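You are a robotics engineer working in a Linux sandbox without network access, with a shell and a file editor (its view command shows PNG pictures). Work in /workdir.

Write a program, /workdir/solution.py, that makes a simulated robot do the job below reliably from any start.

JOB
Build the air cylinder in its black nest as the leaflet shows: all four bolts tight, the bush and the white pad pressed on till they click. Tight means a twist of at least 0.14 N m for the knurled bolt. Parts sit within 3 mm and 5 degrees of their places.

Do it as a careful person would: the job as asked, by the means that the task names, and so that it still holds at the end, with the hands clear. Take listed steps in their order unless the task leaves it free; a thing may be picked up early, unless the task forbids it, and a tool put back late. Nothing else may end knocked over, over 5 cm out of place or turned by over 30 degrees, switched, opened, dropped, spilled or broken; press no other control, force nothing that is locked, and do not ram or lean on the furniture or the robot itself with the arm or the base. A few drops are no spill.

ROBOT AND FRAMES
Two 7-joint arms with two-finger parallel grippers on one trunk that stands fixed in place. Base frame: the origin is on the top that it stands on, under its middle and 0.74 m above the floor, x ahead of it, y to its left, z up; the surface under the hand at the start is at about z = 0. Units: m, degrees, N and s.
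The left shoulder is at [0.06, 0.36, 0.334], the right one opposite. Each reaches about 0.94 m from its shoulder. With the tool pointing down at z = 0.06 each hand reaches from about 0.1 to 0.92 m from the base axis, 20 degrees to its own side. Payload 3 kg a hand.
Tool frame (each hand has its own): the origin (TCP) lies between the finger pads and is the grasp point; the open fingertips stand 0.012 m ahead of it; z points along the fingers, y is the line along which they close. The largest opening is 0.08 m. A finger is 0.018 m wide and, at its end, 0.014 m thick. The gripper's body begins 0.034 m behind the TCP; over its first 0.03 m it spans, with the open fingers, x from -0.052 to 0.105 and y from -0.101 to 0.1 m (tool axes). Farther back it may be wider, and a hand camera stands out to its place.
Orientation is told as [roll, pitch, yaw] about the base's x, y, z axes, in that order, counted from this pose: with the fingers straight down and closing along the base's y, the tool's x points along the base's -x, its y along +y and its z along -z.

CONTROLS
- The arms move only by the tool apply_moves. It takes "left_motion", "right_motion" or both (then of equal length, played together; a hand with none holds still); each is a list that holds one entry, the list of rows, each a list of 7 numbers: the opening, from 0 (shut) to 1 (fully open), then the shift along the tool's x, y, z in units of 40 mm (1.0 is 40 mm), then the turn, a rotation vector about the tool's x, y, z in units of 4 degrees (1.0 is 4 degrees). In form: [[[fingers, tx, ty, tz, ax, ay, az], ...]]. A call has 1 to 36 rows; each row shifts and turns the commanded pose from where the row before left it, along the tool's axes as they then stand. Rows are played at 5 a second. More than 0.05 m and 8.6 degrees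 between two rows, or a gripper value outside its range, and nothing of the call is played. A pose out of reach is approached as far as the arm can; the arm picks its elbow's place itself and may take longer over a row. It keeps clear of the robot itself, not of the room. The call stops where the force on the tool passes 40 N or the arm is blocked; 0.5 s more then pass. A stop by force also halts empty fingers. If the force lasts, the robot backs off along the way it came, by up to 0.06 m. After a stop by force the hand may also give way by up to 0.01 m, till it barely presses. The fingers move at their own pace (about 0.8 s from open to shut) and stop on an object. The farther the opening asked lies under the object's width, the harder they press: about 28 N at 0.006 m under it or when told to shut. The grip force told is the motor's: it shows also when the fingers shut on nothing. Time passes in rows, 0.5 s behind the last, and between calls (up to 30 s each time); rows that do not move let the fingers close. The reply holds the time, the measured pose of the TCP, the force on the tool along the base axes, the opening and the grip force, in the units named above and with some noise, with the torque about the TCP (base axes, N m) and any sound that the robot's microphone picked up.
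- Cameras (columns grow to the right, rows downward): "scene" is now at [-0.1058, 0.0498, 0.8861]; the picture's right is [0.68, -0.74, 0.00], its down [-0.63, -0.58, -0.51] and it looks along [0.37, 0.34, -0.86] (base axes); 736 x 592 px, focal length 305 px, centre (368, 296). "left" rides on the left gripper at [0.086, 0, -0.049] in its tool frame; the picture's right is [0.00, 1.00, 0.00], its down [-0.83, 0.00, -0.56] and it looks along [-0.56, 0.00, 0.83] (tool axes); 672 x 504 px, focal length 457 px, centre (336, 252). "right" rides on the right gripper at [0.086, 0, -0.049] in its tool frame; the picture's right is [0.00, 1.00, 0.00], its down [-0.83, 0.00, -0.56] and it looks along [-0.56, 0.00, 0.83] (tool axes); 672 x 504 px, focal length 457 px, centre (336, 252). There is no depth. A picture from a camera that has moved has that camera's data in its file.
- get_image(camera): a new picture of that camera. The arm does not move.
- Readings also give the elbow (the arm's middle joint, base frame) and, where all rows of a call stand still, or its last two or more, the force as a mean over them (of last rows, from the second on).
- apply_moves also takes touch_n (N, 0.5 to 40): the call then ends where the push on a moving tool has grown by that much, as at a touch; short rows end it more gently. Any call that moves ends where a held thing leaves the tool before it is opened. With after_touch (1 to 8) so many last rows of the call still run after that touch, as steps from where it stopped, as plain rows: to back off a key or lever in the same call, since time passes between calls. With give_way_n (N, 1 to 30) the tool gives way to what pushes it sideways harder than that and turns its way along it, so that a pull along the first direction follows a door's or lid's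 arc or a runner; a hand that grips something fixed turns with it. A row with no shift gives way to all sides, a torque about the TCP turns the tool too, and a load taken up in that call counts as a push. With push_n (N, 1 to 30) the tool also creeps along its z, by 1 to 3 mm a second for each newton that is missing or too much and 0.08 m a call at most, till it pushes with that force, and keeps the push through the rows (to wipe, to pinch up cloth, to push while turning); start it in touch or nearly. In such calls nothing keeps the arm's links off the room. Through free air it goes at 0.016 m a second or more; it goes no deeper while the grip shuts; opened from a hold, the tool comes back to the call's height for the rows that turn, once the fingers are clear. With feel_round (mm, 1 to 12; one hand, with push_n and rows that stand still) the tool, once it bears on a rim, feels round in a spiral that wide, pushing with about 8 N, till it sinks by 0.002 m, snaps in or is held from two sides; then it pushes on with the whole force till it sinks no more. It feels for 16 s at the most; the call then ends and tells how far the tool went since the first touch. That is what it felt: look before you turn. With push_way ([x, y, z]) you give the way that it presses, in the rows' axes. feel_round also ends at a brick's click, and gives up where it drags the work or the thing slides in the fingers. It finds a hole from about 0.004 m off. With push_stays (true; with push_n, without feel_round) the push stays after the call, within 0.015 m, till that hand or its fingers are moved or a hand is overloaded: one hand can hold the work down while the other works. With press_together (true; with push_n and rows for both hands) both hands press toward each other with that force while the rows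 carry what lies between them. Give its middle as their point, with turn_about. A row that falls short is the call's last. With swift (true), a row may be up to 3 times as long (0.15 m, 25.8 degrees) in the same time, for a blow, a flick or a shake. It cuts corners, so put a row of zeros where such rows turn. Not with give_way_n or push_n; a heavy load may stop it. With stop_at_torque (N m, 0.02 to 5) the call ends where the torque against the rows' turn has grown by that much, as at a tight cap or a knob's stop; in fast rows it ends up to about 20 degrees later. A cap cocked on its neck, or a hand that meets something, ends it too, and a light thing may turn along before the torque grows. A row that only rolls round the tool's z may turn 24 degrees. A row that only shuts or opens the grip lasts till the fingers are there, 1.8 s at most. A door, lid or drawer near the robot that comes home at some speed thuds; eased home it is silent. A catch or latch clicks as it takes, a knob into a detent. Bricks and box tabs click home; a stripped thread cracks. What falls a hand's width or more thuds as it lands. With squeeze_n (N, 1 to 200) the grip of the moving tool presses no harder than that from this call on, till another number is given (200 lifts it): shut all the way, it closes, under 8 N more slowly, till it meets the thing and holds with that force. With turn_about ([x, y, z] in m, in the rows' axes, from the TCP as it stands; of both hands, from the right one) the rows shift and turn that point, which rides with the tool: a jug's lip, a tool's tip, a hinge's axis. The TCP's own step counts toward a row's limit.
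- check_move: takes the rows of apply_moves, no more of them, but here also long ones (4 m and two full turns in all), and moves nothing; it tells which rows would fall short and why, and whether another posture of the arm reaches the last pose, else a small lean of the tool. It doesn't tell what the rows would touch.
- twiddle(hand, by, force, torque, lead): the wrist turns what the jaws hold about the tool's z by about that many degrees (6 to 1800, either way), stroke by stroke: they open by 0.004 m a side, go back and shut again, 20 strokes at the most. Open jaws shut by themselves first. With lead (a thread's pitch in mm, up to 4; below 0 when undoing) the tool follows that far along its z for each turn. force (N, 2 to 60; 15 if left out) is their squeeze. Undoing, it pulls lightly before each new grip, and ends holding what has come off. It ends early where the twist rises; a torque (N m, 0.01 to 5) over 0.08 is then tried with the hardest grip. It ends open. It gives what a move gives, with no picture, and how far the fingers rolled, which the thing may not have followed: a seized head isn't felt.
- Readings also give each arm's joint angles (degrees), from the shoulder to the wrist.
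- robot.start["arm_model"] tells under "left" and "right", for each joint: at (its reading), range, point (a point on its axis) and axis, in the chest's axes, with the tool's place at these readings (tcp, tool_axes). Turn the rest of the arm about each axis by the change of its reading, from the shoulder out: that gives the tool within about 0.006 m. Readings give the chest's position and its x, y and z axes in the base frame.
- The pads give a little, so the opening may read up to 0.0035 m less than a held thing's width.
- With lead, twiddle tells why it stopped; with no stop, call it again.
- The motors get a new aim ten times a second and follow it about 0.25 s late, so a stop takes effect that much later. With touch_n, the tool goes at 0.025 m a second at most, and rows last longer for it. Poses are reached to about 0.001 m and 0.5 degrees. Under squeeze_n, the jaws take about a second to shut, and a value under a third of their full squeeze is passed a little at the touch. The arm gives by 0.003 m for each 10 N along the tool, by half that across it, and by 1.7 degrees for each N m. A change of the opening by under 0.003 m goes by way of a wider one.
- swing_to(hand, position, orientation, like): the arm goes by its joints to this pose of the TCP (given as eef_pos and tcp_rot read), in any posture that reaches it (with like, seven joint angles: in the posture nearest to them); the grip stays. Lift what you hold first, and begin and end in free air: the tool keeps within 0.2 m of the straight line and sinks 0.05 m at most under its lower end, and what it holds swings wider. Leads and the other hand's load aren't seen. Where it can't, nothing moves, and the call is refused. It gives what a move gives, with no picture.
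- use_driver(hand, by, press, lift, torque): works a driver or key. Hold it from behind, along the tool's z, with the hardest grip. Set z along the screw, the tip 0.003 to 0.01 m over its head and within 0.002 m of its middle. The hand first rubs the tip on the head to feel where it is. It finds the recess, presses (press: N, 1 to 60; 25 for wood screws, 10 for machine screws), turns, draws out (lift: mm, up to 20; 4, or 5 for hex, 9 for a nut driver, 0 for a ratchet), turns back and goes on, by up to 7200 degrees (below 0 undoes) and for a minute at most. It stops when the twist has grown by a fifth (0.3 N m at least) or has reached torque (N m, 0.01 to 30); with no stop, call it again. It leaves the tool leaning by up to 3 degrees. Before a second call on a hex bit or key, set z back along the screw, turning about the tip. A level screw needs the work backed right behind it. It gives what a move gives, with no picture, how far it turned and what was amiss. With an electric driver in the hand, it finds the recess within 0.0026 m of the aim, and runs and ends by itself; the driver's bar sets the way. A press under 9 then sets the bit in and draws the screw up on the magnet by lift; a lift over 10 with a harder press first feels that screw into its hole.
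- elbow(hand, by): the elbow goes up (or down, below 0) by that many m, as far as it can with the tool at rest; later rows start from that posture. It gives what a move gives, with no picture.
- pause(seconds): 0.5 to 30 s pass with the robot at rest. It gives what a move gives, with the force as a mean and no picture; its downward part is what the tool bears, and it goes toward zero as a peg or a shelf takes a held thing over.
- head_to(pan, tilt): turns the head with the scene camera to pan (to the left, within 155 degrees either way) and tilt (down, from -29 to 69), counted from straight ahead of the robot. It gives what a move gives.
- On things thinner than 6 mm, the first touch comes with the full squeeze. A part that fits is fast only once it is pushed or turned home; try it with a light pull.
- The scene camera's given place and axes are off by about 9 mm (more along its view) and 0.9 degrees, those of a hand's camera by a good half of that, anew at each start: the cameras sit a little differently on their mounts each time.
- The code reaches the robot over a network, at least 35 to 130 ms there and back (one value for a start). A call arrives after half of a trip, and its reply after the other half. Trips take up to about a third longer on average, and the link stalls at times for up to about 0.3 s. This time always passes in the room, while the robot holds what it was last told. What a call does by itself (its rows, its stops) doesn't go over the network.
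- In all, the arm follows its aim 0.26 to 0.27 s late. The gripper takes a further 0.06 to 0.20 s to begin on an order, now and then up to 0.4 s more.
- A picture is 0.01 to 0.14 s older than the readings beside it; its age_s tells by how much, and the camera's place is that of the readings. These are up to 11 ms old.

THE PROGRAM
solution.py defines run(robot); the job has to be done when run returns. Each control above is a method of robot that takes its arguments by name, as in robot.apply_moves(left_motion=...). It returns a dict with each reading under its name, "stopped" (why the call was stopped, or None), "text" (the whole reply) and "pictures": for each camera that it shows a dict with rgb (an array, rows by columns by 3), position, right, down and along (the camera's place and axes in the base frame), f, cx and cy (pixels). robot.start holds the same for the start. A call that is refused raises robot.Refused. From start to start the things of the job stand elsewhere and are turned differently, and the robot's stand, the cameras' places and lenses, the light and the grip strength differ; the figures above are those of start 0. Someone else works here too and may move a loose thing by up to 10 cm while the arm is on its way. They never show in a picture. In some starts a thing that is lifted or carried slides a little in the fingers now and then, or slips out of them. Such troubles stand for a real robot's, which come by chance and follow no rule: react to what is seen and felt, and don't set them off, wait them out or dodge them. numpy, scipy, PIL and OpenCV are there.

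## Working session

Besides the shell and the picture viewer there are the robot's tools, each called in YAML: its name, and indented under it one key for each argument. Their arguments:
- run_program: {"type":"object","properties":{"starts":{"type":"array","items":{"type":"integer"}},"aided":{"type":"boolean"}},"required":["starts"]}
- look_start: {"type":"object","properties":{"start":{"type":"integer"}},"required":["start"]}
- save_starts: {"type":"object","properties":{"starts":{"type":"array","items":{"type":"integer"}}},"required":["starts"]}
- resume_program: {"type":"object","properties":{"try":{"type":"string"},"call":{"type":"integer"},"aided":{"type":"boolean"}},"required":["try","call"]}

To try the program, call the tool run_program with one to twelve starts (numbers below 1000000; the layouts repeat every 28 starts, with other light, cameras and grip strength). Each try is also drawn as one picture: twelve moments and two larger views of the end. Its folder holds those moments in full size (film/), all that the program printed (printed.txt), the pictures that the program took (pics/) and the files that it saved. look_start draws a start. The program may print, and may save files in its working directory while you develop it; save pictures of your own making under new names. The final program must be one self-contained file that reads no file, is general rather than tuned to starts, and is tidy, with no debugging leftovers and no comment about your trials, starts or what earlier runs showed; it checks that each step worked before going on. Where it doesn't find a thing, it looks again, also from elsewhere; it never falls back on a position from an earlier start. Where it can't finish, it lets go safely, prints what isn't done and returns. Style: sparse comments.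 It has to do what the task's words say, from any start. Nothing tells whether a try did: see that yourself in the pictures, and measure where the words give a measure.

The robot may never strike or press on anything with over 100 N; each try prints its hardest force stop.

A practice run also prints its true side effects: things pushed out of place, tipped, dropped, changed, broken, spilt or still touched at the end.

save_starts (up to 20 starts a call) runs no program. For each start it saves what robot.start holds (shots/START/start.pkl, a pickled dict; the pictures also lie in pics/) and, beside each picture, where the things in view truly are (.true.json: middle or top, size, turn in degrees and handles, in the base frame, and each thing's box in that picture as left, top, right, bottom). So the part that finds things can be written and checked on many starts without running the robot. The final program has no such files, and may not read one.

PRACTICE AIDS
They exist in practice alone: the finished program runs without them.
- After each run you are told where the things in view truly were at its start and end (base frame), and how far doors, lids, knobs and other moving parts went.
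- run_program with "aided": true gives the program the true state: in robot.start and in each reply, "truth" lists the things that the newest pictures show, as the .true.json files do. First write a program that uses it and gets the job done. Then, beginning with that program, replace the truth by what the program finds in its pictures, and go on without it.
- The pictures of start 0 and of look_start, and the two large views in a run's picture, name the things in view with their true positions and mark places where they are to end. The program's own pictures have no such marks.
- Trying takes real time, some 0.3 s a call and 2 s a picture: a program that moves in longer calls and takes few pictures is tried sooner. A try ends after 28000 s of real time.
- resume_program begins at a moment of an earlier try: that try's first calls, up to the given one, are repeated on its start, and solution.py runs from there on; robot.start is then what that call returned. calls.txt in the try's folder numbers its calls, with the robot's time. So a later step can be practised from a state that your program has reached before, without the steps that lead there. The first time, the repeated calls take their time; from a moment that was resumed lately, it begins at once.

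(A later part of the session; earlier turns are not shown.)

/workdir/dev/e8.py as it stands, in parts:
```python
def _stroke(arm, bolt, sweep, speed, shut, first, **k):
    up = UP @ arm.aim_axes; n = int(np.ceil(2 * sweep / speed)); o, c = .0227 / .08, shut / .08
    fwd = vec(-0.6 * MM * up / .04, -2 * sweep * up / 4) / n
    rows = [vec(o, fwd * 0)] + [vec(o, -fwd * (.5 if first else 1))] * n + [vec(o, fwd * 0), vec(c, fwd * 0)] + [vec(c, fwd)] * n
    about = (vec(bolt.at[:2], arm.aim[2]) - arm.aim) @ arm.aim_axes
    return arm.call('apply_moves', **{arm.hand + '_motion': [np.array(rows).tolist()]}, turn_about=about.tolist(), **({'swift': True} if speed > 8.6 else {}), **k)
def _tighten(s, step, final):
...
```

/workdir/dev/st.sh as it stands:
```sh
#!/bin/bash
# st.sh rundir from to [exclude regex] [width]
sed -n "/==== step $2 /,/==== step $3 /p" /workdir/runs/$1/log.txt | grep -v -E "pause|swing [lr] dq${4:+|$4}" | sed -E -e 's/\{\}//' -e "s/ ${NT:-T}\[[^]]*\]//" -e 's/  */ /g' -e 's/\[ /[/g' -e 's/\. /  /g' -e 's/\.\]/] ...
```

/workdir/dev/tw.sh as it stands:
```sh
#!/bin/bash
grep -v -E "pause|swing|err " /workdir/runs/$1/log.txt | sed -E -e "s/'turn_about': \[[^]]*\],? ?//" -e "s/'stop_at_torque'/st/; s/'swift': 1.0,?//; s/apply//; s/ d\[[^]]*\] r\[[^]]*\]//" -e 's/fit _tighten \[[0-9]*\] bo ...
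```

```bash
cd /workdir && sed -n '/>> run_down bolt 1/,/==== step 12/p' runs/026_start172/log.txt | grep -E ">>|stop_at_torque" | sed -E "s/'turn_about': \[[^]]*\], //; s/ q\[[^]]*\]//; s/ F\[[^]]*\]//; s/  */ /g; s/'swift': //; s/'stop_at_torque'/sat/; s/ d\[[^]]*\]//; s/stopped in row ([0-9]+) \([a-z ]*\): the /STOP \1 /" | awk '/>>/{print;n=0;next} {n++; if (n<=1 || /STOP/ || /sat: 0.[12][0-9]/) print}' | cut -c1-200 | head -90
```

```text
>> run_down bolt 1 
 655 953s apply r 1.0, sat: 0.1 o0 r[-8.4 0. 79.6] -> [350.9 387.1 143.6] [ 0. 6. 174.6] T[-3. 2. 3.] w16.8 
>> run_down bolt 2
 693 1056s apply r 1.0, sat: 0.1 o0 r[ 0. 0. 80.] -> [308.1 344. 143.2] [ 0. -0.2 174.7] T[0. 0. 2.] w16.7 
 726 1147s apply r 1.0, sat: 0.1 o0 r[ 0. 0. 80.] -> [308.7 343.4 143.4] [ -0.1 0. -164.7] T[-3. -5. 4.] w16.8 STOP 4 torque grew by the amount asked; the commanded pose is now the measured one 
>> run_down bolt 3
 738 1170s apply r 1.0, sat: 0.1 o0 r[ 0. 0. 100.] -> [351.3 344.1 142.9] [ 0. -0.3 84.3] T[ 2. -14. 3.] w16.9 
 765 1244s apply r 1.0, sat: 0.1 o0 r[ 0. 0. 100.] -> [351.5 344.6 142.6] [ 0. -0.1 98.2] T[-4. 6. 6.] w17.0 STOP 4 torque grew by the amount asked; the commanded pose is now the measured one 
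>> run_down bolt 4
 777 1267s apply r 1.0, sat: 0.1 o0 r[ 0. 0. 100.] -> [307.8 386.7 143.4] [ 0. -0.1 84.6] T[ 2. -2. 3.] w17.0 
 804 1338s apply r 1.0, sat: 0.1 o0 r[ 0. 0. 100.] -> [307.9 386.7 142.9] [ 0. -0.2 92.4] T[0. 0. 4.] w16.7 STOP 4 torque grew by the amount asked; the commanded pose is now the measured one 
>> run_down bolt 1
 817 1358s apply r 1.0, sat: 0.1 o0 r[-8.4 0. 79.6] -> [350. 386.7 143.9] [ 0. 5.8 174.6] T[-3. 3. 0.] w17.2 
 820 1362s apply r 1.0, sat: 0.1 o0 r[-8.4 0. 79.6] -> [350.6 386.4 144.1] [ 0.2 5.9 -137.5] T[1. 4. 2.] w16.8 STOP 3 torque grew by the amount asked; the commanded pose is now the measured one 
>> tighten bolt 1
 831 1383s apply r 0.0, sat: 0.21 o0 r[-4.2 0. 39.8] -> [351. 386.2 139.7] [ 0.1 6. -155.1] T[-4. 2. 19.] w16.9 
 834 1390s apply r 0.0, sat: 0.21 o0 r[-4.2 0. 39.8] -> [351. 386.1 139.5] [ 0. 6. -135.7] T[ 2. 1. -4.] w17.0 STOP 9 torque grew by the amount asked; the commanded pose is now the measured one 
>> tighten bolt 2
 849 1414s apply r 0.0, sat: 0.21 o0 r[ 0. 0. 40.] -> [308.4 344.3 138.6] [ 0. 0.1 54.5] T[-4. -2. -9.] w17.2 STOP 9 torque grew by the amount asked; the commanded pose is now the measured one 
>> tighten bolt 3
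 862 1438s apply r 0.0, sat: 0.21 o0 r[ 0. 0. 40.] -> [350.5 343.6 138.7] [ 0. 0.1 152.6] T[-4. -2. -2.] w17.1 STOP 15 torque grew by the amount asked; the commanded pose is now the measured on 
>> tighten bolt 4
 874 1460s apply r 0.0, sat: 0.21 o0 r[ 0. 0. 40.] -> [308.5 386.1 139.6] [-0.1 0. 85. ] T[-4. 2. 6.] w17.2 
 877 1469s apply r 0.0, sat: 0.21 o0 r[ 0. 0. 40.] -> [308.2 386.5 139.5] [ 0.1 0. 100.5] T[ 0. -1. -4.] w17.0 STOP 11 torque grew by the amount asked; the commanded pose is now the measured on 
>> tighten bolt 1
 891 1493s apply r 0.0, sat: 0.21 o0 r[-4.2 0. 39.8] -> [350.2 386.6 139.6] [ 0.1 6.2 -139.3] T[-4. -4. 1.] w16.9 STOP 11 torque grew by the amount asked; the commanded pose is now the measured on 
>> tighten bolt 2
 906 1516s apply r 0.0, sat: 0.21 o0 r[ 0. 0. 40.] -> [307.8 343.9 139.6] [ 0. 0. 76.6] T[ 1. -6. -4.] w17.0 STOP 4 torque grew by the amount asked; the commanded pose is now the measured one 
>> tighten bolt 3
 919 1537s apply r 0.0, sat: 0.21 o0 r[ 0. 0. 40.] -> [350.7 343.4 139.5] [ -0.1 0.1 173.8] T[-1. -1. -8.] w17.1 STOP 6 torque grew by the amount asked; the commanded pose is now the measured one 
>> tighten bolt 4
 932 1555s apply r 0.0, sat: 0.21 o0 r[ 0. 0. 40.] -> [308.6 386.9 139. ] [ 0. -0.1 123. ] T[ 7. -1. -5.] w17.1 STOP 3 torque grew by the amount asked; the commanded pose is now the measured one 
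>> tighten bolt 1
 946 1580s apply r 0.0, sat: 0.21 o0 r[-4.2 0. 39.8] -> [351. 387.1 139.7] [ 0. 5.9 -141.9] T[8. 6. 4.] w16.8 STOP 12 torque grew by the amount asked; the commanded pose is now the measured on 
>> tighten bolt 2
 961 1607s apply r 0.0, sat: 0.21 o0 r[ 0. 0. 40.] -> [308.5 344.2 139.9] [ 0. -0.1 24.8] T[-1. -5. 13.] w17.2 
 964 1617s apply r 0.0, sat: 0.21 o0 r[ 0. 0. 40.] -> [308.1 344.1 138.7] [ 0. -0.1 25. ] T[ 2. 4. 13.] w17.5 
 967 1624s apply r 0.0, sat: 0.19 o0 r[ 0. 0. 40.] -> [308.2 343.8 139.5] [ 0. -0.1 54.7] T[ 2. 4. -4.] w17.2 STOP 5 torque grew by the amount asked; the commanded pose is now the measured one 
>> tighten bolt 3
 981 1645s apply r 0.0, sat: 0.21 o0 r[ 0. 0. 40.] -> [350.4 343.3 139. ] [ 0. 0.1 174.2] T[ 2. 1. -10.] w17.1 STOP 5 torque grew by the amount asked; the commanded pose is now the measured one 
>> tighten bolt 4
 994 1664s apply r 0.0, sat: 0.21 o0 r[ 0. 0. 40.] -> [308.1 387.5 139.6] [ 0. 0.1 120.7] T[ 1. 9. -8.] w16.5 STOP 3 torque grew by the amount asked; the commanded pose is now the measured one 
>> tighten bolt 1
 1007 1684s apply r 0.0, sat: 0.21 o0 r[-4.2 0. 39.8] -> [350.9 386.1 139.5] [ 0. 6.3 -119.5] T[ 1. -5. -3.] w16.5 STOP 3 torque grew by the amount asked; the commanded pose is now the measured one 
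>> tighten bolt 2
 1022 1710s apply r 0.0, sat: 0.21 o0 r[ 0. 0. 40.] -> [308.3 344.1 138.7] [ 0. -0.1 44.8] T[ 1. 4. 18.] w17.3 
 1025 1717s apply r 0.0, sat: 0.21 o0 r[ 0. 0. 40.] -> [307.8 343. 138.7] [ 0. -0.1 72.5] T[ 1. 1. -5.] w16.8 STOP 6 torque grew by the amount asked; the commanded pose is now the measured one 
>> tighten bolt 3
 1039 1739s apply r 0.0, sat: 0.21 o0 r[ 0. 0. 40.] -> [351.2 343.3 138.7] [ 0. -0.2 172.3] T[ 1. 3. -2.] w17.2 STOP 6 torque grew by the amount asked; the commanded pose is now the measured one 
>> tighten bolt 4
 1052 1757s apply r 0.0, sat: 0.21 o0 r[ 0. 0. 40.] -> [308.2 387.3 139.2] [ 0. 0. 120.5] T[ 0. 1. -6.] w17.3 STOP 3 torque grew by the amount asked; the commanded pose is now the measured one 
>> tighten bolt 1
 1066 1778s apply r 0.0, sat: 0.21 o0 r[-4.2 0. 39.8] -> [351.2 386.5 140. ] [ 0.1 6. -118.7] T[ 0. 2. -7.] w17.2 STOP 3 torque grew by the amount asked; the commanded pose is now the measured one 
>> tighten bolt 2
 1081 1802s apply r 0.0, sat: 0.21 o0 r[ 0. 0. 40.] -> [308.1 343.3 139.5] [ 0. 0. 73.1] T[ 3. 1. -6.] w16.8 STOP 6 torque grew by the amount asked; the commanded pose is now the measured one 
>> tighten bolt 3
 1094 1823s apply r 0.0, sat: 0.21 o0 r[ 0. 0. 40.] -> [350.6 343.4 138.8] [ 0.1 -0.2 171.8] T[ 2. 3. -8.] w17.3 STOP 6 torque grew by the amount asked; the commanded pose is now the measured one 
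>> tighten bolt 4
 1107 1841s apply r 0.0, sat: 0.21 o0 r[ 0. 0. 40.] -> [308.1 387.2 138.7] [ -0.1 -0.1 120.1] T[-3. -2. -6.] w17.3 STOP 3 torque grew by the amount asked; the commanded pose is now the measured one 
```

```bash
cd /workdir && sed -n '/>> run_down bolt 1/,/==== step 12/p' runs/026_start172/log.txt | grep -E ">>|fit locate" | sed -E 's/.*TRUE/   TRUE/' | paste - - | sort -k4,4 -s | cut -c1-120; grep -E "^  15[234] " runs/026_start172/log.txt | cut -c100-400; sed -n 150,156p runs/026_start172/calls.txt | cut -c1-400
```

```text
>> run_down bolt 1 	   TRUE [352. 387.  85.] z[0.024, 0.146] yaw 101.0 tilt 0
>> run_down bolt 1	   TRUE [351. 387.  79.] z[0.018, 0.14] yaw -143.0 tilt 0
>> tighten bolt 1	   TRUE [351. 387.  79.] z[0.018, 0.14] yaw 100.0 tilt 0
>> tighten bolt 1	   TRUE [351. 387.  79.] z[0.018, 0.14] yaw 83.0 tilt 0
>> tighten bolt 1	   TRUE [352. 387.  79.] z[0.018, 0.14] yaw 80.0 tilt 0
>> tighten bolt 1	   TRUE [351. 387.  79.] z[0.018, 0.14] yaw 78.0 tilt 0
>> tighten bolt 1	   TRUE [352. 386.  79.] z[0.018, 0.14] yaw 77.0 tilt 0
>> run_down bolt 2	   TRUE [309. 344.  85.] z[0.024, 0.146] yaw -71.0 tilt 0
>> tighten bolt 2	   TRUE [308. 344.  79.] z[0.018, 0.14] yaw -108.0 tilt 0
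>> tighten bolt 2	   TRUE [308. 344.  79.] z[0.018, 0.14] yaw -108.0 tilt 0
>> tighten bolt 2	   TRUE [308. 344.  79.] z[0.018, 0.14] yaw -109.0 tilt 0
>> tighten bolt 2	   TRUE [308. 344.  79.] z[0.018, 0.14] yaw -112.0 tilt 0
>> tighten bolt 2	   TRUE [308. 344.  79.] z[0.018, 0.14] yaw -113.0 tilt 0
>> run_down bolt 3	   TRUE [352. 344.  85.] z[0.024, 0.146] yaw 87.0 tilt 0
>> tighten bolt 3	   TRUE [351. 343.  79.] z[0.018, 0.14] yaw 77.0 tilt 0
>> tighten bolt 3	   TRUE [351. 343.  79.] z[0.018, 0.14] yaw 55.0 tilt 0
>> tighten bolt 3	   TRUE [351. 343.  79.] z[0.018, 0.14] yaw 54.0 tilt 0
>> tighten bolt 3	   TRUE [351. 343.  79.] z[0.018, 0.14] yaw 53.0 tilt 0
>> tighten bolt 3	   TRUE [351. 343.  79.] z[0.018, 0.14] yaw 53.0 tilt 0
>> run_down bolt 4	   TRUE [308. 386.  85.] z[0.024, 0.146] yaw -175.0 tilt 0
>> tighten bolt 4	   TRUE [308. 386.  79.] z[0.018, 0.14] yaw -165.0 tilt 0
>> tighten bolt 4	   TRUE [309. 387.  79.] z[0.018, 0.14] yaw 161.0 tilt 0
>> tighten bolt 4	   TRUE [309. 387.  79.] z[0.018, 0.14] yaw 160.0 tilt 0
>> tighten bolt 4	   TRUE [309. 387.  79.] z[0.018, 0.14] yaw 159.0 tilt 0
>> tighten bolt 4	   TRUE [309. 387.  79.] z[0.018, 0.14] yaw 159.0 tilt 0
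8.2 -90.1] F[ 0.8  0.8 -1.6] T[ 2.  2. -3.] w58.1 q[ -62   14   58  170   57    7 -152] stopped in row 5 (left hand): the force on the tool passed its limit at 40 N (the readings are from after the  
9.5 371.3  38.6] [  0.  -18.2 -90.1] F[-0.6 -4.4 -0.5] T[-15.  -7.  19.] w58.1 q[ -61   14   57  170   56    8 -150] stopped in row 3 (left hand): the force on the tool passed its limit at 40 N (the readings are from after the  
0.1  3. ] T[-1. 10.  1.] w71.6 q[ -62   15   58  169   56    7 -151] stopped in row 1 (left hand): the force on the tool passed its limit at 40 N (the readings are from after the  
150 201.5 s apply_moves
151 202.3 s apply_moves
152 204.1 s apply_moves
153 205.3 s apply_moves
154 206.5 s apply_moves
155 207.7 s apply_moves
156 209.2 s apply_moves
```

```bash
cd /workdir && grep -H "passed its limit" runs/02[2-6]*/log.txt | sed -E 's/runs\///; s/\/log.txt//; s/stopped in row.*limit at/LIM/; s/\(the readings.*//; s/, .push_way.: \[[^]]*\]//; s/  */ /g; s/ r\[[^]]*\]//; s/ T\[[^]]*\]//' | cut -c1-220; grep -n "Q_MIN\|Q_MAX" src/*.py | head -4; for r in 026_start192 026_start178 026_start182; do echo $r; dev/st.sh $r 0 1 "fit_held|err" 200 | grep -B7 -A2 "TROUBLE" | head -24; done
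```

```text
024_start156: 164 216s apply l o33 d[0. 0. 0.] -> [331. 265.6 44.2] [ 0. 0. 14.8] F[-0.5 -0.6 0.1] w32.9 q[108 30 -65 165 86 27 -25] LIM 40 N 
026_start172: 152 204s apply l 'touch_n': 6.0 o0 d[ 5.9 -0.1 18. ] -> [329.9 371.1 38.1] [ 0.5 -18.2 -90.1] F[ 0.8 0.8 -1.6] w58.1 q[ -62 14 58 170 57 7 -152] LIM 40 N 
026_start172: 153 205s apply l 'push_n': 10.0 o0 d[0. 0. 0.] -> [329.5 371.3 38.6] [ 0. -18.2 -90.1] F[-0.6 -4.4 -0.5] w58.1 q[ -61 14 57 170 56 8 -150] LIM 40 N 
026_start172: 154 206s apply l o66 d[0. 0. 0.] -> [329.7 371.3 37.1] [ 0.3 -18.3 -90.1] F[-0.3 0.1 3. ] w71.6 q[ -62 15 58 169 56 7 -151] LIM 40 N 
src/10_kin.py:8:Q_MIN, Q_MAX = vec(-164, -99, -164, 6, -164, -33, -209), vec(164, 99, 164, 174, 164, 179, 119)
src/10_kin.py:76:    last = np.arange(Q_MIN[6], Q_MAX[6], step)
src/10_kin.py:101:    return np.minimum(q - Q_MIN, Q_MAX - q).min(-1)
src/20_room.py:124:        target = np.clip(around + random.normal(0, 10 + 3 * np.sqrt(k), 7), Q_MIN + 3, Q_MAX - 3)
026_start192
 83 apply r touch_n: 4.0 o70 d[4.8 0 45.7] -> [217.1 313.3 54.8] [0 -5.9 -176] F[-0.5 -0.2 -0.5] w70.0 
fit locate [85] rear head [213.9 313.5 0] yaw -86.2 moved [-0.5 0 0] c 0.38 TRUE [214 321 12] z[0.0, 0.024] yaw -176.0 tilt 0
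 86 apply r o70 d[-0.5 0 0.1] -> [217.1 313.2 54.9] [0 -5.9 -176] F[-0.2 -0.9 -1.1] w70.0 
 87 apply r touch_n: 4.0 o70 d[2.5 0 23.9] -> [216 313 30.2] [0 -5.9 -176.1] F[-0.7 0.6 0.1] w70.0 
 88 apply r o0 -> [216.1 313 30] [0 -5.9 -176] F[-0.1 1.3 -0.4] w57.7 
 89 apply r o0 d[-7.3 0 -69.6] -> [216.2 313.6 100.7] [0 -5.9 -176.1] F[-0.3 0 -2.2] w57.7 
>> put rear head stance rear head right rise 45 [329.8 366.4 38.9] [0 -6 -90] q[58 71 28 46 -29 75 -191] cost 2.5 held [0 0 19]
!! TROUBLE in put the rear head has left the fingers
 94 apply r o56 -> [274.8 353.8 91.9] [0.5 -6.4 -140] F[0.7 -0.3 0.1] w55.9 
>> recover rear head [273.1 352.8 62] yaw -50.4 lean [0 -0.3] rear head
026_start178
 74 apply r o70 d[-0.6 0.3 0] -> [191 215.7 101.3] [-0.2 -0.2 118.1] F[-0.4 0 0] w70.5 
 75 apply r touch_n: 4.0 o70 d[0 0 46] -> [191.6 215.5 54.2] [-0.2 -0.2 118.1] F[0.7 0.4 -0.1] w70.5 
fit locate [77] rear head [190.9 215.8 0] yaw -152.0 moved [0.2 0 0] c 0.44 TRUE [197 219 12] z[0.0, 0.024] yaw 118.0 tilt 0
 78 apply r o70 d[0.1 -0.1 0] -> [191.7 215.3 54.2] [-0.2 -0.2 118.1] F[0.1 0.1 0.3] w70.5 
 79 apply r touch_n: 4.0 o70 d[0 0 24] -> [191.4 214.8 30.1] [-0.2 -0.1 118.1] F[-0.2 -1.2 0.2] w70.5 
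 80 apply r o0 -> [191.4 214.8 30.2] [-0.2 -0.2 118.1] F[0.6 -0.4 -0.1] w57.8 
 81 apply r o0 d[0 0 -70] -> [191.8 214.9 103.1] [-0.5 -0.2 118] F[0.5 -0.4 0.9] w0.2 stopped in row 8 (right hand): the held thing left the tool; the commanded pose is now the measured one 
!! TROUBLE in take the rear head has left the fingers
 82 apply r o8 -> [191.9 214.7 102.9] [-0.5 -0.1 118] F[0 -0.3 -0.5] w7.9 
>> recover rear head [191.5 216 73] yaw -152.1 lean [-0.2 -0.2] rear head
026_start182
 155 apply r touch_n: 4.0 o70 d[0 0 46] -> [310.2 16.4 48] [0.2 -0.2 -120] F[-0.2 -0.7 0.3] w70.0 
fit locate [157] rear head [310.4 16 0] yaw 60.0 moved [0 -0.1 0] c 0.62 TRUE [307 10 12] z[0.0, 0.024] yaw -30.0 tilt 0
 158 apply r o70 d[-0.1 0.1 0] -> [310.3 16.3 48.2] [0.2 -0.1 -120.1] F[-0.3 0.1 -0.5] w70.0 
 159 apply r touch_n: 4.0 o70 d[0 0 24] -> [310.2 16.3 23.7] [0.2 -0.1 -120] F[0.2 0.6 -0.3] w70.0 
 160 apply r o0 -> [310.2 16.2 23.6] [0.2 -0.1 -120] F[-0.1 -0.7 1.8] w57.9 
 161 apply r o0 d[0 0 -70] -> [309.9 16.2 93.7] [0.2 -0.1 -120.1] F[1.3 -0.8 -1.8] w57.9 
>> put rear head stance rear head right rise 45 [330 265.7 32] [0 0 -179.9] q[66 42 1 95 -1 42 -113] cost 0.1 held [0 0 12]
!! TROUBLE in put the rear head has left the fingers
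 166 apply r o8 -> [317.7 93.7 123.9] [0.1 -0.2 -133] F[0.4 -0.2 0.8] w7.9 
>> recover rear head [317.9 94.1 100.3] yaw 47.1 lean [0.1 0] rear head
```

```bash
cd /workdir && for r in 026_start176 026_start180 026_start179; do echo $r; dev/st.sh $r 1 2 "err" 210 | uniq -w 22 | sed -n '/>> hook/,$p' | grep -v -E "^ *(File|Trace|\^|~|yield|found|return|try|self|job|_|Type)" | head -${n:-42}; done
```

```text
026_start176
>> hook stance bolt left rise 70 [208.4 460.3 98] [0 64 -30] q[9 -7 -12 164 -30 84 -11] cost 2.1 held [-23 0 56.6]
fit fit_held [154] bolt [140.6 498 73.7] yaw -29.1 lean [31.4 -17.1] moved [0.1 0.3 -0.2] c 0.44 TRUE [174 479 121] z[0.066, 0.177] yaw 119.0 tilt 39
fit locate [154] cushion ring [141.9 498.5 0] yaw -0.0 moved [-0.1 -0.2 0] c 0.46 TRUE [141 498 5] z[0.0, 0.01] yaw -134.0 tilt 0
 155 apply l o0 d[-0.1 -0.2 -0.2] -> [208.6 460.1 168.5] [1.4 65.3 -29.3] F[-0.5 -0.4 -1] w16.9 
 156 apply l touch_n: 3.0 o0 d[-45.1 -0.5 21] -> [208.6 459.7 118.4] [1.5 65 -29.2] F[-0.2 0 0] w16.9 
fit fit_held [158] bolt [140.1 499.8 26.5] yaw -29.8 lean [31.7 -18.4] moved [0.1 0 0.1] c 0.44 TRUE [174 480 73] z[0.019, 0.127] yaw 118.0 tilt 40
fit locate [158] cushion ring [141.6 498.5 0] yaw -0.0 moved [-0.3 -0.1 0] c 0.48 TRUE [141 498 5] z[0.0, 0.01] yaw -134.0 tilt 0
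 159 apply l o0 d[0.1 -0.2 0.2] -> [208.5 459.7 118.4] [1.4 65 -29.2] F[0.3 0.7 -0.5] w16.9 
 160 apply l touch_n: 3.0 o0 d[-17.9 -0.2 8.3] -> [208.3 459.5 99.3] [1.5 65.1 -29.2] F[-0.9 -0.6 -1.7] w16.9 
 161 apply l touch_n: 5.0 o0 d[-36.2 -49.2 -79.2] -> [257.8 373 98.6] [1.5 65.1 -29.2] F[-0.6 0.5 -1.2] w16.8 
 162 apply l o0 d[63 0.7 -29.3] -> [256.5 373 168.1] [1.4 65 -29.2] F[-0.5 -0.4 -0.2] w16.8 
>> set_down stance bolt left rise 70 [400.7 120.2 128.5] [0.9 25 -45] q[23 3 14 134 -5 68 -5] cost 0.4 held [-24.4 -0.9 56.5]
fit fit_held [169] bolt [396.4 127.8 76.6] yaw -45.5 lean [1.5 -3] moved [-3.6 6.1 0.5] c 0.43 TRUE [398 125 138] z[0.076, 0.199] yaw 109.0 tilt 4
 170 apply l o0 d[0.2 0 0.1] -> [400.7 121 198.6] [0.2 21.7 -45.4] F[0.1 0.1 -1.1] w16.8 
 171 apply l touch_n: 4.0 o0 d[-23 0 57.8] -> [400.2 120.2 136] [0 21.6 -45.5] F[0.7 -0.8 -0.6] w16.8 
 172 apply l touch_n: 3.0 o0 d[-5.2 0 13] -> [401.3 120.2 128.1] [-0.1 21.6 -45.5] F[-0.7 -0.2 -0.1] w16.8 TOUCH 
 173 apply l o25 -> [400.9 120.7 127.9] [-0.1 21.6 -45.5] F[-0.1 -0.1 -0.5] w24.8 
 174 apply l o25 d[26 0 -65.4] -> [400.1 120.3 197] [-0.1 21.6 -45.5] F[-0.2 1 -0.7] w24.8 
 175 apply l o80 -> [400.2 120.2 196.8] [-0.1 21.6 -45.5] F[0.6 -0.6 -0.1] w80.0 
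fit locate [177] bolt [397.5 120.9 6] yaw -45.0 lean [0 0] moved [-1.9 -0.6 0] c 0.37 TRUE [399 120 67] z[0.006, 0.128] yaw 108.0 tilt 2
>> recover cushion ring [191.6 411.8 0] yaw -0.0 cushion ring
>> search cushion ring [191.6 411.8 0] yaw -0.0 cushion ring
fit <genexpr> [183, 188, 192] cushion ring [147.1 488.2 0] yaw -0.0 moved [-0.4 0.4 0] c 0.41 TRUE [147 488 5] z[0.0, 0.01] yaw -134.0 tilt 0
>> SEARCHED None None from [191.6 411.8 4.9] TRUE [147 488 5] z[0.0, 0.01] yaw -134.0 tilt 0 [183, 188, 192]

END real 542.0706238746643
026_start180
>> hook stance bolt left rise 70 [243.2 376.1 98] [0 46 0] q[-5 -14 2 163 -2 77 -2] cost 0.7 held [-5.7 0 59.4]
fit fit_held [143] bolt [166.5 376 75.5] yaw 0.1 lean [36.2 0.2] moved [0.1 -0.1 0] c 0.52 TRUE [205 376 123] z[0.068, 0.177] yaw 140.0 tilt 40
fit locate [143] cushion ring [168.7 376 0] yaw -0.0 moved [0.3 -0.1 0] c 0.51 TRUE [169 376 5] z[0.0, 0.01] yaw 73.0 tilt 0
 144 apply l o0 d[0 -0.2 0] -> [242.4 377.1 167.9] [0.4 46.7 0.2] F[-0.7 0.3 0.3] w17.2 
 145 apply l touch_n: 3.0 o0 d[-37 -0.2 34.7] -> [240.7 375 116.9] [0.4 46.7 0.2] F[-0.6 0.6 -0.3] w17.2 
fit fit_held [147] bolt [163.1 375.4 25.2] yaw 0.2 lean [36.7 0.1] moved [0 0 -0.1] c 0.54 TRUE [202 375 72] z[0.017, 0.127] yaw 140.0 tilt 40
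fit locate [147] cushion ring [168.5 375.7 0] yaw -0.0 moved [-0.2 -0.3 0] c 0.54 TRUE [169 376 5] z[0.0, 0.01] yaw 73.0 tilt 0
 148 apply l o0 d[0.1 -0.4 0.1] -> [241.3 375.8 117] [0.4 46.7 0.2] F[0 0.4 -0.8] w17.2 
 149 apply l touch_n: 3.0 o0 d[-14.3 -0.1 13.4] -> [241.9 375.8 101.4] [0.4 46.7 0.2] F[-0.4 0.3 -0.8] w17.2 TOUCH 
 150 apply l touch_n: 5.0 o0 d[-37.7 86.6 -34.2] -> [294.5 458.8 97.1] [0.4 46.7 0.2] F[0.1 -0.6 -1.4] w17.2 
 151 apply l o0 d[51.2 0.3 -48.1] -> [294.5 461.3 166] [0.4 46.7 0.2] F[0.4 0.3 0.1] w17.2 
>> set_down stance bolt left rise 70 [335.5 147.4 126.4] [0.4 6.8 -37.5] q[39 -18 -1 159 -1 46 1] cost 0.3 held [-6.6 -0.2 59]
fit fit_held [160] bolt [333 150.2 76.3] yaw -37.5 lean [1.2 -1.2] moved [-2.6 2.4 0.2] c 0.51 TRUE [334 149 137] z[0.075, 0.198] yaw 110.0 tilt 2
 161 apply l o0 d[-0.1 0.2 0] -> [335.6 147.5 196.2] [0 5.2 -37.5] F[-0.5 -0.5 -0.5] w17.2 
 162 apply l touch_n: 4.0 o0 d[-5.6 -0.2 61.9] -> [335.5 148.4 132.9] [0 5.2 -37.5] F[-1 -0.2 -1.6] w17.2 
 163 apply l touch_n: 3.0 o0 d[-1.3 0 13.9] -> [336 147.5 126.4] [0 5.2 -37.5] F[-0.5 -0.1 0.1] w17.2 TOUCH 
 164 apply l o25 -> [336 147.5 126.4] [0 5.2 -37.5] F[0.1 -0.6 0.4] w25.2 
 165 apply l o25 d[6.3 0.2 -69.7] -> [335.5 149.2 196.9] [0 5.2 -37.5] F[1.5 0.2 -0.6] w25.2 
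 166 apply l o80 -> [335.6 149.1 196.7] [0 5.2 -37.5] F[-0.1 -0.2 0.7] w80.1 
fit locate [168] bolt [336.2 146.4 6] yaw -37.5 lean [0 0] moved [0.9 -1.4 0] c 0.49 TRUE [336 146 67] z[0.006, 0.128] yaw 110.0 tilt 0
>> recover cushion ring [218.5 462.3 0] yaw -0.0 cushion ring
>> search cushion ring [218.5 462.3 0] yaw -0.0 cushion ring
fit <genexpr> [172, 176, 180] cushion ring [167.7 375.7 0] yaw -0.0 moved [-0.9 -0.6 0] c 0.51 TRUE [168 376 5] z[0.0, 0.01] yaw 73.0 tilt 0
>> SEARCHED None None from [218.5 462.3 4.9] TRUE [168 376 5] z[0.0, 0.01] yaw 73.0 tilt 0 [172, 176, 180]

END real 458.5892791748047
026_start179
>> hook stance bolt right rise 70 [237.9 379.2 97.8] [0 40 -15] q[75 55 -12 62 51 78 64] cost 1.4 held [0 0 59]
fit fit_held [139] bolt [163.9 401.1 75.5] yaw -15.5 lean [35.7 -10.6] moved [0.1 0 0.1] c 0.52 TRUE [202 390 123] z[0.069, 0.176] yaw -40.0 tilt 41
fit locate [139] cushion ring [166.1 398.5 0] yaw -0.0 moved [-0.4 0.1 0] c 0.48 TRUE [166 399 5] z[0.0, 0.01] yaw -140.0 tilt 0
 140 apply r o0 d[0.6 0.1 0.5] -> [237 379.1 167.4] [-0.6 39.1 -14.8] F[-1.1 0.3 -0.2] w17.1 
 141 apply r touch_n: 3.0 o0 d[-31.2 0.6 38.3] -> [237.4 378.3 117.6] [-0.6 39.2 -14.8] F[0.2 0.7 -1.5] w17.1 
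fit fit_held [143] bolt [164 397.7 24.5] yaw -14.9 lean [35.4 -9.5] moved [0 -0.1 -0.2] c 0.49 TRUE [201 388 72] z[0.018, 0.126] yaw -39.0 tilt 40
fit locate [143] cushion ring [166.3 398.4 0] yaw -0.0 moved [0.2 0 0] c 0.46 TRUE [166 399 5] z[0.0, 0.01] yaw -140.0 tilt 0
 144 apply r o0 d[-0.1 0 -0.1] -> [238.2 378.6 118.5] [-0.6 39.2 -14.8] F[0.4 0.1 -0.1] w17.1 
 145 apply r touch_n: 3.0 o0 d[-12.4 0.2 15.1] -> [237.7 378.7 99.6] [-0.6 39.2 -14.8] F[-0.4 -0.3 -1] w17.1 
 146 apply r touch_n: 5.0 o0 d[-46.3 -5.8 -37.7] -> [293.5 358.7 98.1] [-0.6 39.2 -14.8] F[-0.6 -0.7 -1.2] w16.7 
 147 apply r o0 d[43.6 -0.7 -53.4] -> [293.7 359.6 167.1] [-0.7 39.1 -14.8] F[-0.2 -0.6 -0.7] w16.7 
>> set_down stance bolt right rise 70 [274 229 126.5] [-0.8 -0.8 105] q[71 22 -1 110 0 47 -35] cost 0.2 held [-0.2 0.7 59.5]
fit fit_held [154] bolt [276.5 227.1 76.4] yaw 104.8 lean [-1.1 1.2] moved [2.7 -3.2 0.3] c 0.43 TRUE [276 226 138] z[0.076, 0.2] yaw 86.0 tilt 5
 155 apply r o0 d[-0.9 -0.1 0] -> [274.1 230 196.5] [0.2 -2 104.8] F[-0.2 0.1 -0.7] w16.6 
 156 apply r touch_n: 4.0 o0 d[2.3 -0.1 62.2] -> [273.6 230.3 175] [0.2 -2 104.8] F[-0.8 -0.6 0.3] w16.7 TOUCH 
!! TROUBLE in set_down the bolt met something above the table
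 157 apply r touch_n: 10.0 o0 d[-0.8 0 -21.5] -> [273.8 229.9 197.1] [0.2 -2 104.8] F[0.1 -0.5 -0.2] w16.6 
>> set_down stance bolt right rise 70 [273.8 229.9 126.3] [0.1 -2.1 97.5] q[71 22 -1 111 2 46 -29] cost 0.2 held [2.2 -0.1 59.2]
fit fit_held [160] bolt [273.7 227.8 75] yaw 97.6 lean [0 1] moved [0.2 -1.8 -0.5] c 0.41 TRUE [274 227 136] z[0.075, 0.198] yaw 81.0 tilt 4
 161 apply r o0 d[0.1 0 0] -> [274.3 230.2 196.2] [0.1 -3.1 97.7] F[0.2 0.2 -0.3] w17.0 
 162 apply r touch_n: 4.0 o0 d[3.3 -0.1 61.4] -> [274.4 230.1 175.4] [0 -3.2 97.7] F[0.8 0.6 1.4] w17.0 TOUCH 
!! TROUBLE in set_down the bolt met something above the table
 163 apply r touch_n: 10.0 o0 d[-1.1 0 -20.8] -> [274 230.6 197.1] [0.1 -3.1 97.7] F[-0.2 0.5 -1] w17.0 
>> set_down stance bolt right rise 70 [273.8 229.8 126.8] [0.1 -3.1 97.5] q[69 21 1 111 2 45 -29] cost 0.2 held [3 -0.1 59.7]
fit fit_held [166] bolt [274 227.4 76.1] yaw 97.6 lean [-0.1 2] moved [0.2 -3.4 -0.2] c 0.44 TRUE [274 228 137] z[0.076, 0.199] yaw 82.0 tilt 3
 167 apply r o0 d[1 0 -0.1] -> [274.5 229.1 196.8] [-0.1 -5.1 97.8] F[0.5 -0.6 0.3] w17.0 
 168 apply r touch_n: 4.0 o0 d[5.6 0.1 61.5] -> [275.1 229.2 135.6] [0 -5 97.7] F[0.2 0.9 -1.1] w17.0 
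 169 apply r touch_n: 3.0 o0 d[1.3 0 13.9] -> [275 229.7 126.7] [0 -5.1 97.7] F[0.1 0 1] w17.0 TOUCH 
 170 apply r o25 -> [274.1 229.1 126.5] [0 -5.1 97.7] F[0 0.7 0.4] w25.1 
 171 apply r o25 d[-6.3 -0.1 -69.8] -> [274.7 228.7 196.7] [0 -5 97.7] F[0.2 -0.9 0.4] w25.1 
 172 apply r o80 -> [274.6 228.8 196.8] [0 -5 97.7] F[0.2 -0.5 -0.3] w80.0 
fit locate [174] bolt [273.1 230.4 6] yaw 97.5 lean [0 0] moved [-0.7 0.5 0] c 0.45 TRUE [274 230 67] z[0.006, 0.128] yaw 82.0 tilt 2
>> recover cushion ring [222.6 377.9 0] yaw -0.0 cushion ring
>> search cushion ring [222.6 377.9 0] yaw -0.0 cushion ring
fit <genexpr> [185, 190, 194] cushion ring [178.4 390.4 0] yaw -0.0 moved [-0.3 -0.5 0] c 0.44 TRUE [179 391 5] z[0.0, 0.01] yaw -132.0 tilt 0
>> SEARCHED None None from [222.6 377.9 4.9] TRUE [179 391 5] z[0.0, 0.01] yaw -132.0 tilt 0 [185, 190, 194]

END real 486.96938037872314
```

```bash
cd /workdir && cat src/30_shapes.py | sed -n 1,125p; grep -n "FOOT_ZONES\|ARM_FEET" -A3 src/20_room.py
```

```text
# ---------------------------------------------------------------- the things' shapes

CORNERS = np.array([[1, 1], [-1, -1], [1, -1], [-1, 1]])
BOLT_HOLES = 21.5 * CORNERS


@dataclass
class Solid:
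    """A rectangle grown by a radius that changes with the height; a cylinder if the rectangle is a point."""
    radii: np.ndarray
    heights: np.ndarray
    at: np.ndarray
    half: np.ndarray

    def holds(self, points, skin):
        off = np.abs(points[..., :2] - self.at) - self.half
        aside = norm(np.maximum(off, 0)) + np.minimum(off.max(-1), 0)
        z = points[..., 2]
        return ((aside < np.interp(z, self.heights, self.radii) + skin)
                & (z > self.heights[0] - skin) & (z < self.heights[-1] + skin))

    def rims(self):
        """Points of the level edges, each followed by the edge's direction."""
        found = []
        for r, z in zip(self.radii, self.heights):
            if not self.half.any():
                for a in np.linspace(0, 2 * np.pi, 4 * int(4 + r / MM / 2), endpoint=False):
                    found.append(vec(self.at + r * vec(np.cos(a), np.sin(a)), z, -np.sin(a), np.cos(a), 0))
                continue
            for out, side in itertools.product(np.eye(2), (1, -1)):
                along = out[::-1]
                for s in np.linspace(-0.9, 0.9, int(self.half @ along / MM / 2) + 2):
                    offset = side * out * (self.half + r) + s * along * self.half
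                    found.append(vec(self.at + offset, z, along, 0))
        return found

    def flanks(self, eye):
        """The same for the upright edges, or for a round solid's outlines as seen from a point."""
        found = []
        to_eye = eye[:2] - self.at
        for k in np.nonzero((np.diff(self.heights) > 3 * MM) & (np.diff(self.radii) == 0))[0]:
            r, low, high = self.radii[k], *self.heights[k:k + 2]
            if self.half.any():
                feet = [corner * (self.half + r * out) for corner in CORNERS for out in np.eye(2) if r]
            else:
                angles = np.arctan2(to_eye[1], to_eye[0]) + vec(1, -1) * np.arccos(min(r / norm(to_eye), 1))
                feet = [r * vec(np.cos(a), np.sin(a)) for a in angles if norm(to_eye) > 1.5 * r]
            for z in np.linspace(low, high, int(np.sqrt((high - low) / MM) * 2) + 3)[1:-1]:
                found += [(*(self.at + foot), z, 0, 0, 1) for foot in feet]
        return found


def solid(*profile, at=(0, 0), half=(0, 0)):
    """From (radius, height) pairs, going up, in mm."""
    return Solid(*np.transpose(profile) * MM, vec(at) * MM, vec(half) * MM)


class Shape:
    def __init__(self, bodies, hollows=(), rims=None):
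        self.bodies, self.hollows = bodies, hollows
        self.height = max(s.heights[-1] for s in bodies)
        self.radius = max(norm(np.abs(s.at) + s.half) + s.radii.max() for s in bodies)
        self.is_square = bool(bodies[0].half.any())
        self.is_bored = any(s.heights[-1] == self.height for s in hollows)
        self.rims = np.array(rims or [row for s in (*bodies, *hollows) for row in s.rims()])

    def holds(self, points):
        inside = np.any([s.holds(points, -0.03 * MM) for s in self.bodies], 0)
        for s in self.hollows:
            inside[inside] = ~s.holds(points[inside], 0.03 * MM)
        return inside


SHAPES = {
    "nest": Shape([solid((0, 0), (0, 7.7), half=(47.8, 57.7)),
                   *[solid((0, 8), (0, 18), at=at, half=half) for at, half in (
                       ((34.2, 0), (2.8, 29)), ((0, 34.2), (29, 2.8)), ((0, -34.2), (29, 2.8)),
                       ((-33.4, 20), (2, 9)), ((-33.4, -20), (2, 9)))]]),
    "rear head": Shape([solid((2, 0), (2, 24), half=(27, 27)), solid((0, 7), (0, 17), at=(-36.5, 0), half=(7.5, 5))],
                       [solid((13.3, 14.2), (13.3, 17.2), (14.1, 18), (19.3, 18), (19.3, 22.5), (20.8, 24)),
                        *[solid((3.1, 4), (3.1, 21.7), (5.4, 24), at=at) for at in BOLT_HOLES]]),
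    "cushion ring": Shape([solid((12.1, 0), (13, 0.9), (13, 8.7), (12, 9.7))], [solid((4.95, 0), (4.95, 9.7))]),
    "barrel": Shape([solid((18.4, 0), (19, 0.6), (19, 69.4), (18.4, 70))],
                    [solid((17, 0), (16, 1), (16, 69), (17, 70))]),
    "piston": Shape([solid((13.6, 0), (15.5, 1.9), (15.5, 5.5), (15.5, 8.7), (15.5, 13.5), (5, 13.6), (5, 110.6),
                           (3.6, 112))]),
    "magnet ring": Shape([solid((13.3, 0), (13.9, 0.6), (13.9, 8.7), (13.4, 9.2))],
                         [solid((6.45, 0), (5.45, 1), (5.45, 8.2), (6.45, 9.2))]),
    "spring": Shape([solid((11, 2), (11, 38))]),
    "front head": Shape([solid((2, 0), (2, 22), half=(27, 27))],
                        [solid((20.8, 0), (19.3, 1.5), (19.3, 6), (9.2, 6), (8.2, 7), (8.2, 21), (9.2, 22)),
                         *[solid((3.3, 0), (3.3, 20.9), (4.45, 22), at=at) for at in BOLT_HOLES]]),
    "bush": Shape([solid((6.8, 0), (8, 1.2), (8, 12.8), (12, 12.8), (12, 20.8), (11.6, 21.2))],
                  [solid((5.35, 0), (5.35, 20.8), (5.75, 21.2))]),
    "bolt": Shape([solid((2.2, 0), (2.9, 0.8), (2.9, 22), (2.9, 94), (5.75, 94), (5.75, 107), (8.85, 107.2),
                         (8.85, 121.1), (8, 122))]),
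    "wiper ring": Shape([solid((9.5, 0), (10, 0.5), (10, 8.5), (9.5, 9))], [solid((6, 0), (6, 9))]),
    "pad": Shape([solid((10.4, 0), (11, 0.6), (11, 18.5), (8.5, 21))], [solid((6.2, 0), (5.2, 1), (5.2, 12))]),
    "bolt block": Shape([solid((0, 0), (0, 55), half=(85, 18))]),
    "leaflet": Shape([solid((0, 0), (0, 4), at=(4, 0), half=(4, LEAFLET_WIDTH / MM / 2))]),
    "pads": Shape([solid((0, 0), (0, 1))], rims=[
        *[vec(MM * vec(9, y, z), 0, 0, 1) for y in (-54.35, -49.4, 49.4, 54.35) for z in np.linspace(2, 7.5, 8)],
        *[vec(MM * vec(9, side * y, 9.75), 0, 1, 0) for side in (1, -1) for y in np.linspace(44, 52, 8)]]),
}
REVERSIBLE = ("cushion ring", "barrel", "magnet ring", "spring", "wiper ring")
LYING_TILT = dict.fromkeys(SHAPES, 90.0) | {"piston": 96.0, "bush": 71.0, "bolt": 86.8}


@dataclass(eq=False)
class Thing:
    """A shape at a place: the middle of its foot, and its axes."""
    kind: str
    at: np.ndarray
    axes: np.ndarray

    @property
    def shape(self):
        return SHAPES[self.kind]

    @property
    def axis(self):
        return self.axes[:, 2]

    @property
    def middle(self):
17:ARM_FEET = [block(SHOULDER * SIDE[hand] - vec(0.04, 0, 0), 0.1, (0.045, 0.01), 0.085) for hand in HANDS]
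18-# The robot does not let its hands into these.
19:FOOT_ZONES = [block(vec(0.066, -0.354, 0) * SIDE[hand], 0.155, radius=0.0955) for hand in HANDS]
20-
21-
22-def block_gaps(blocks, points):
```

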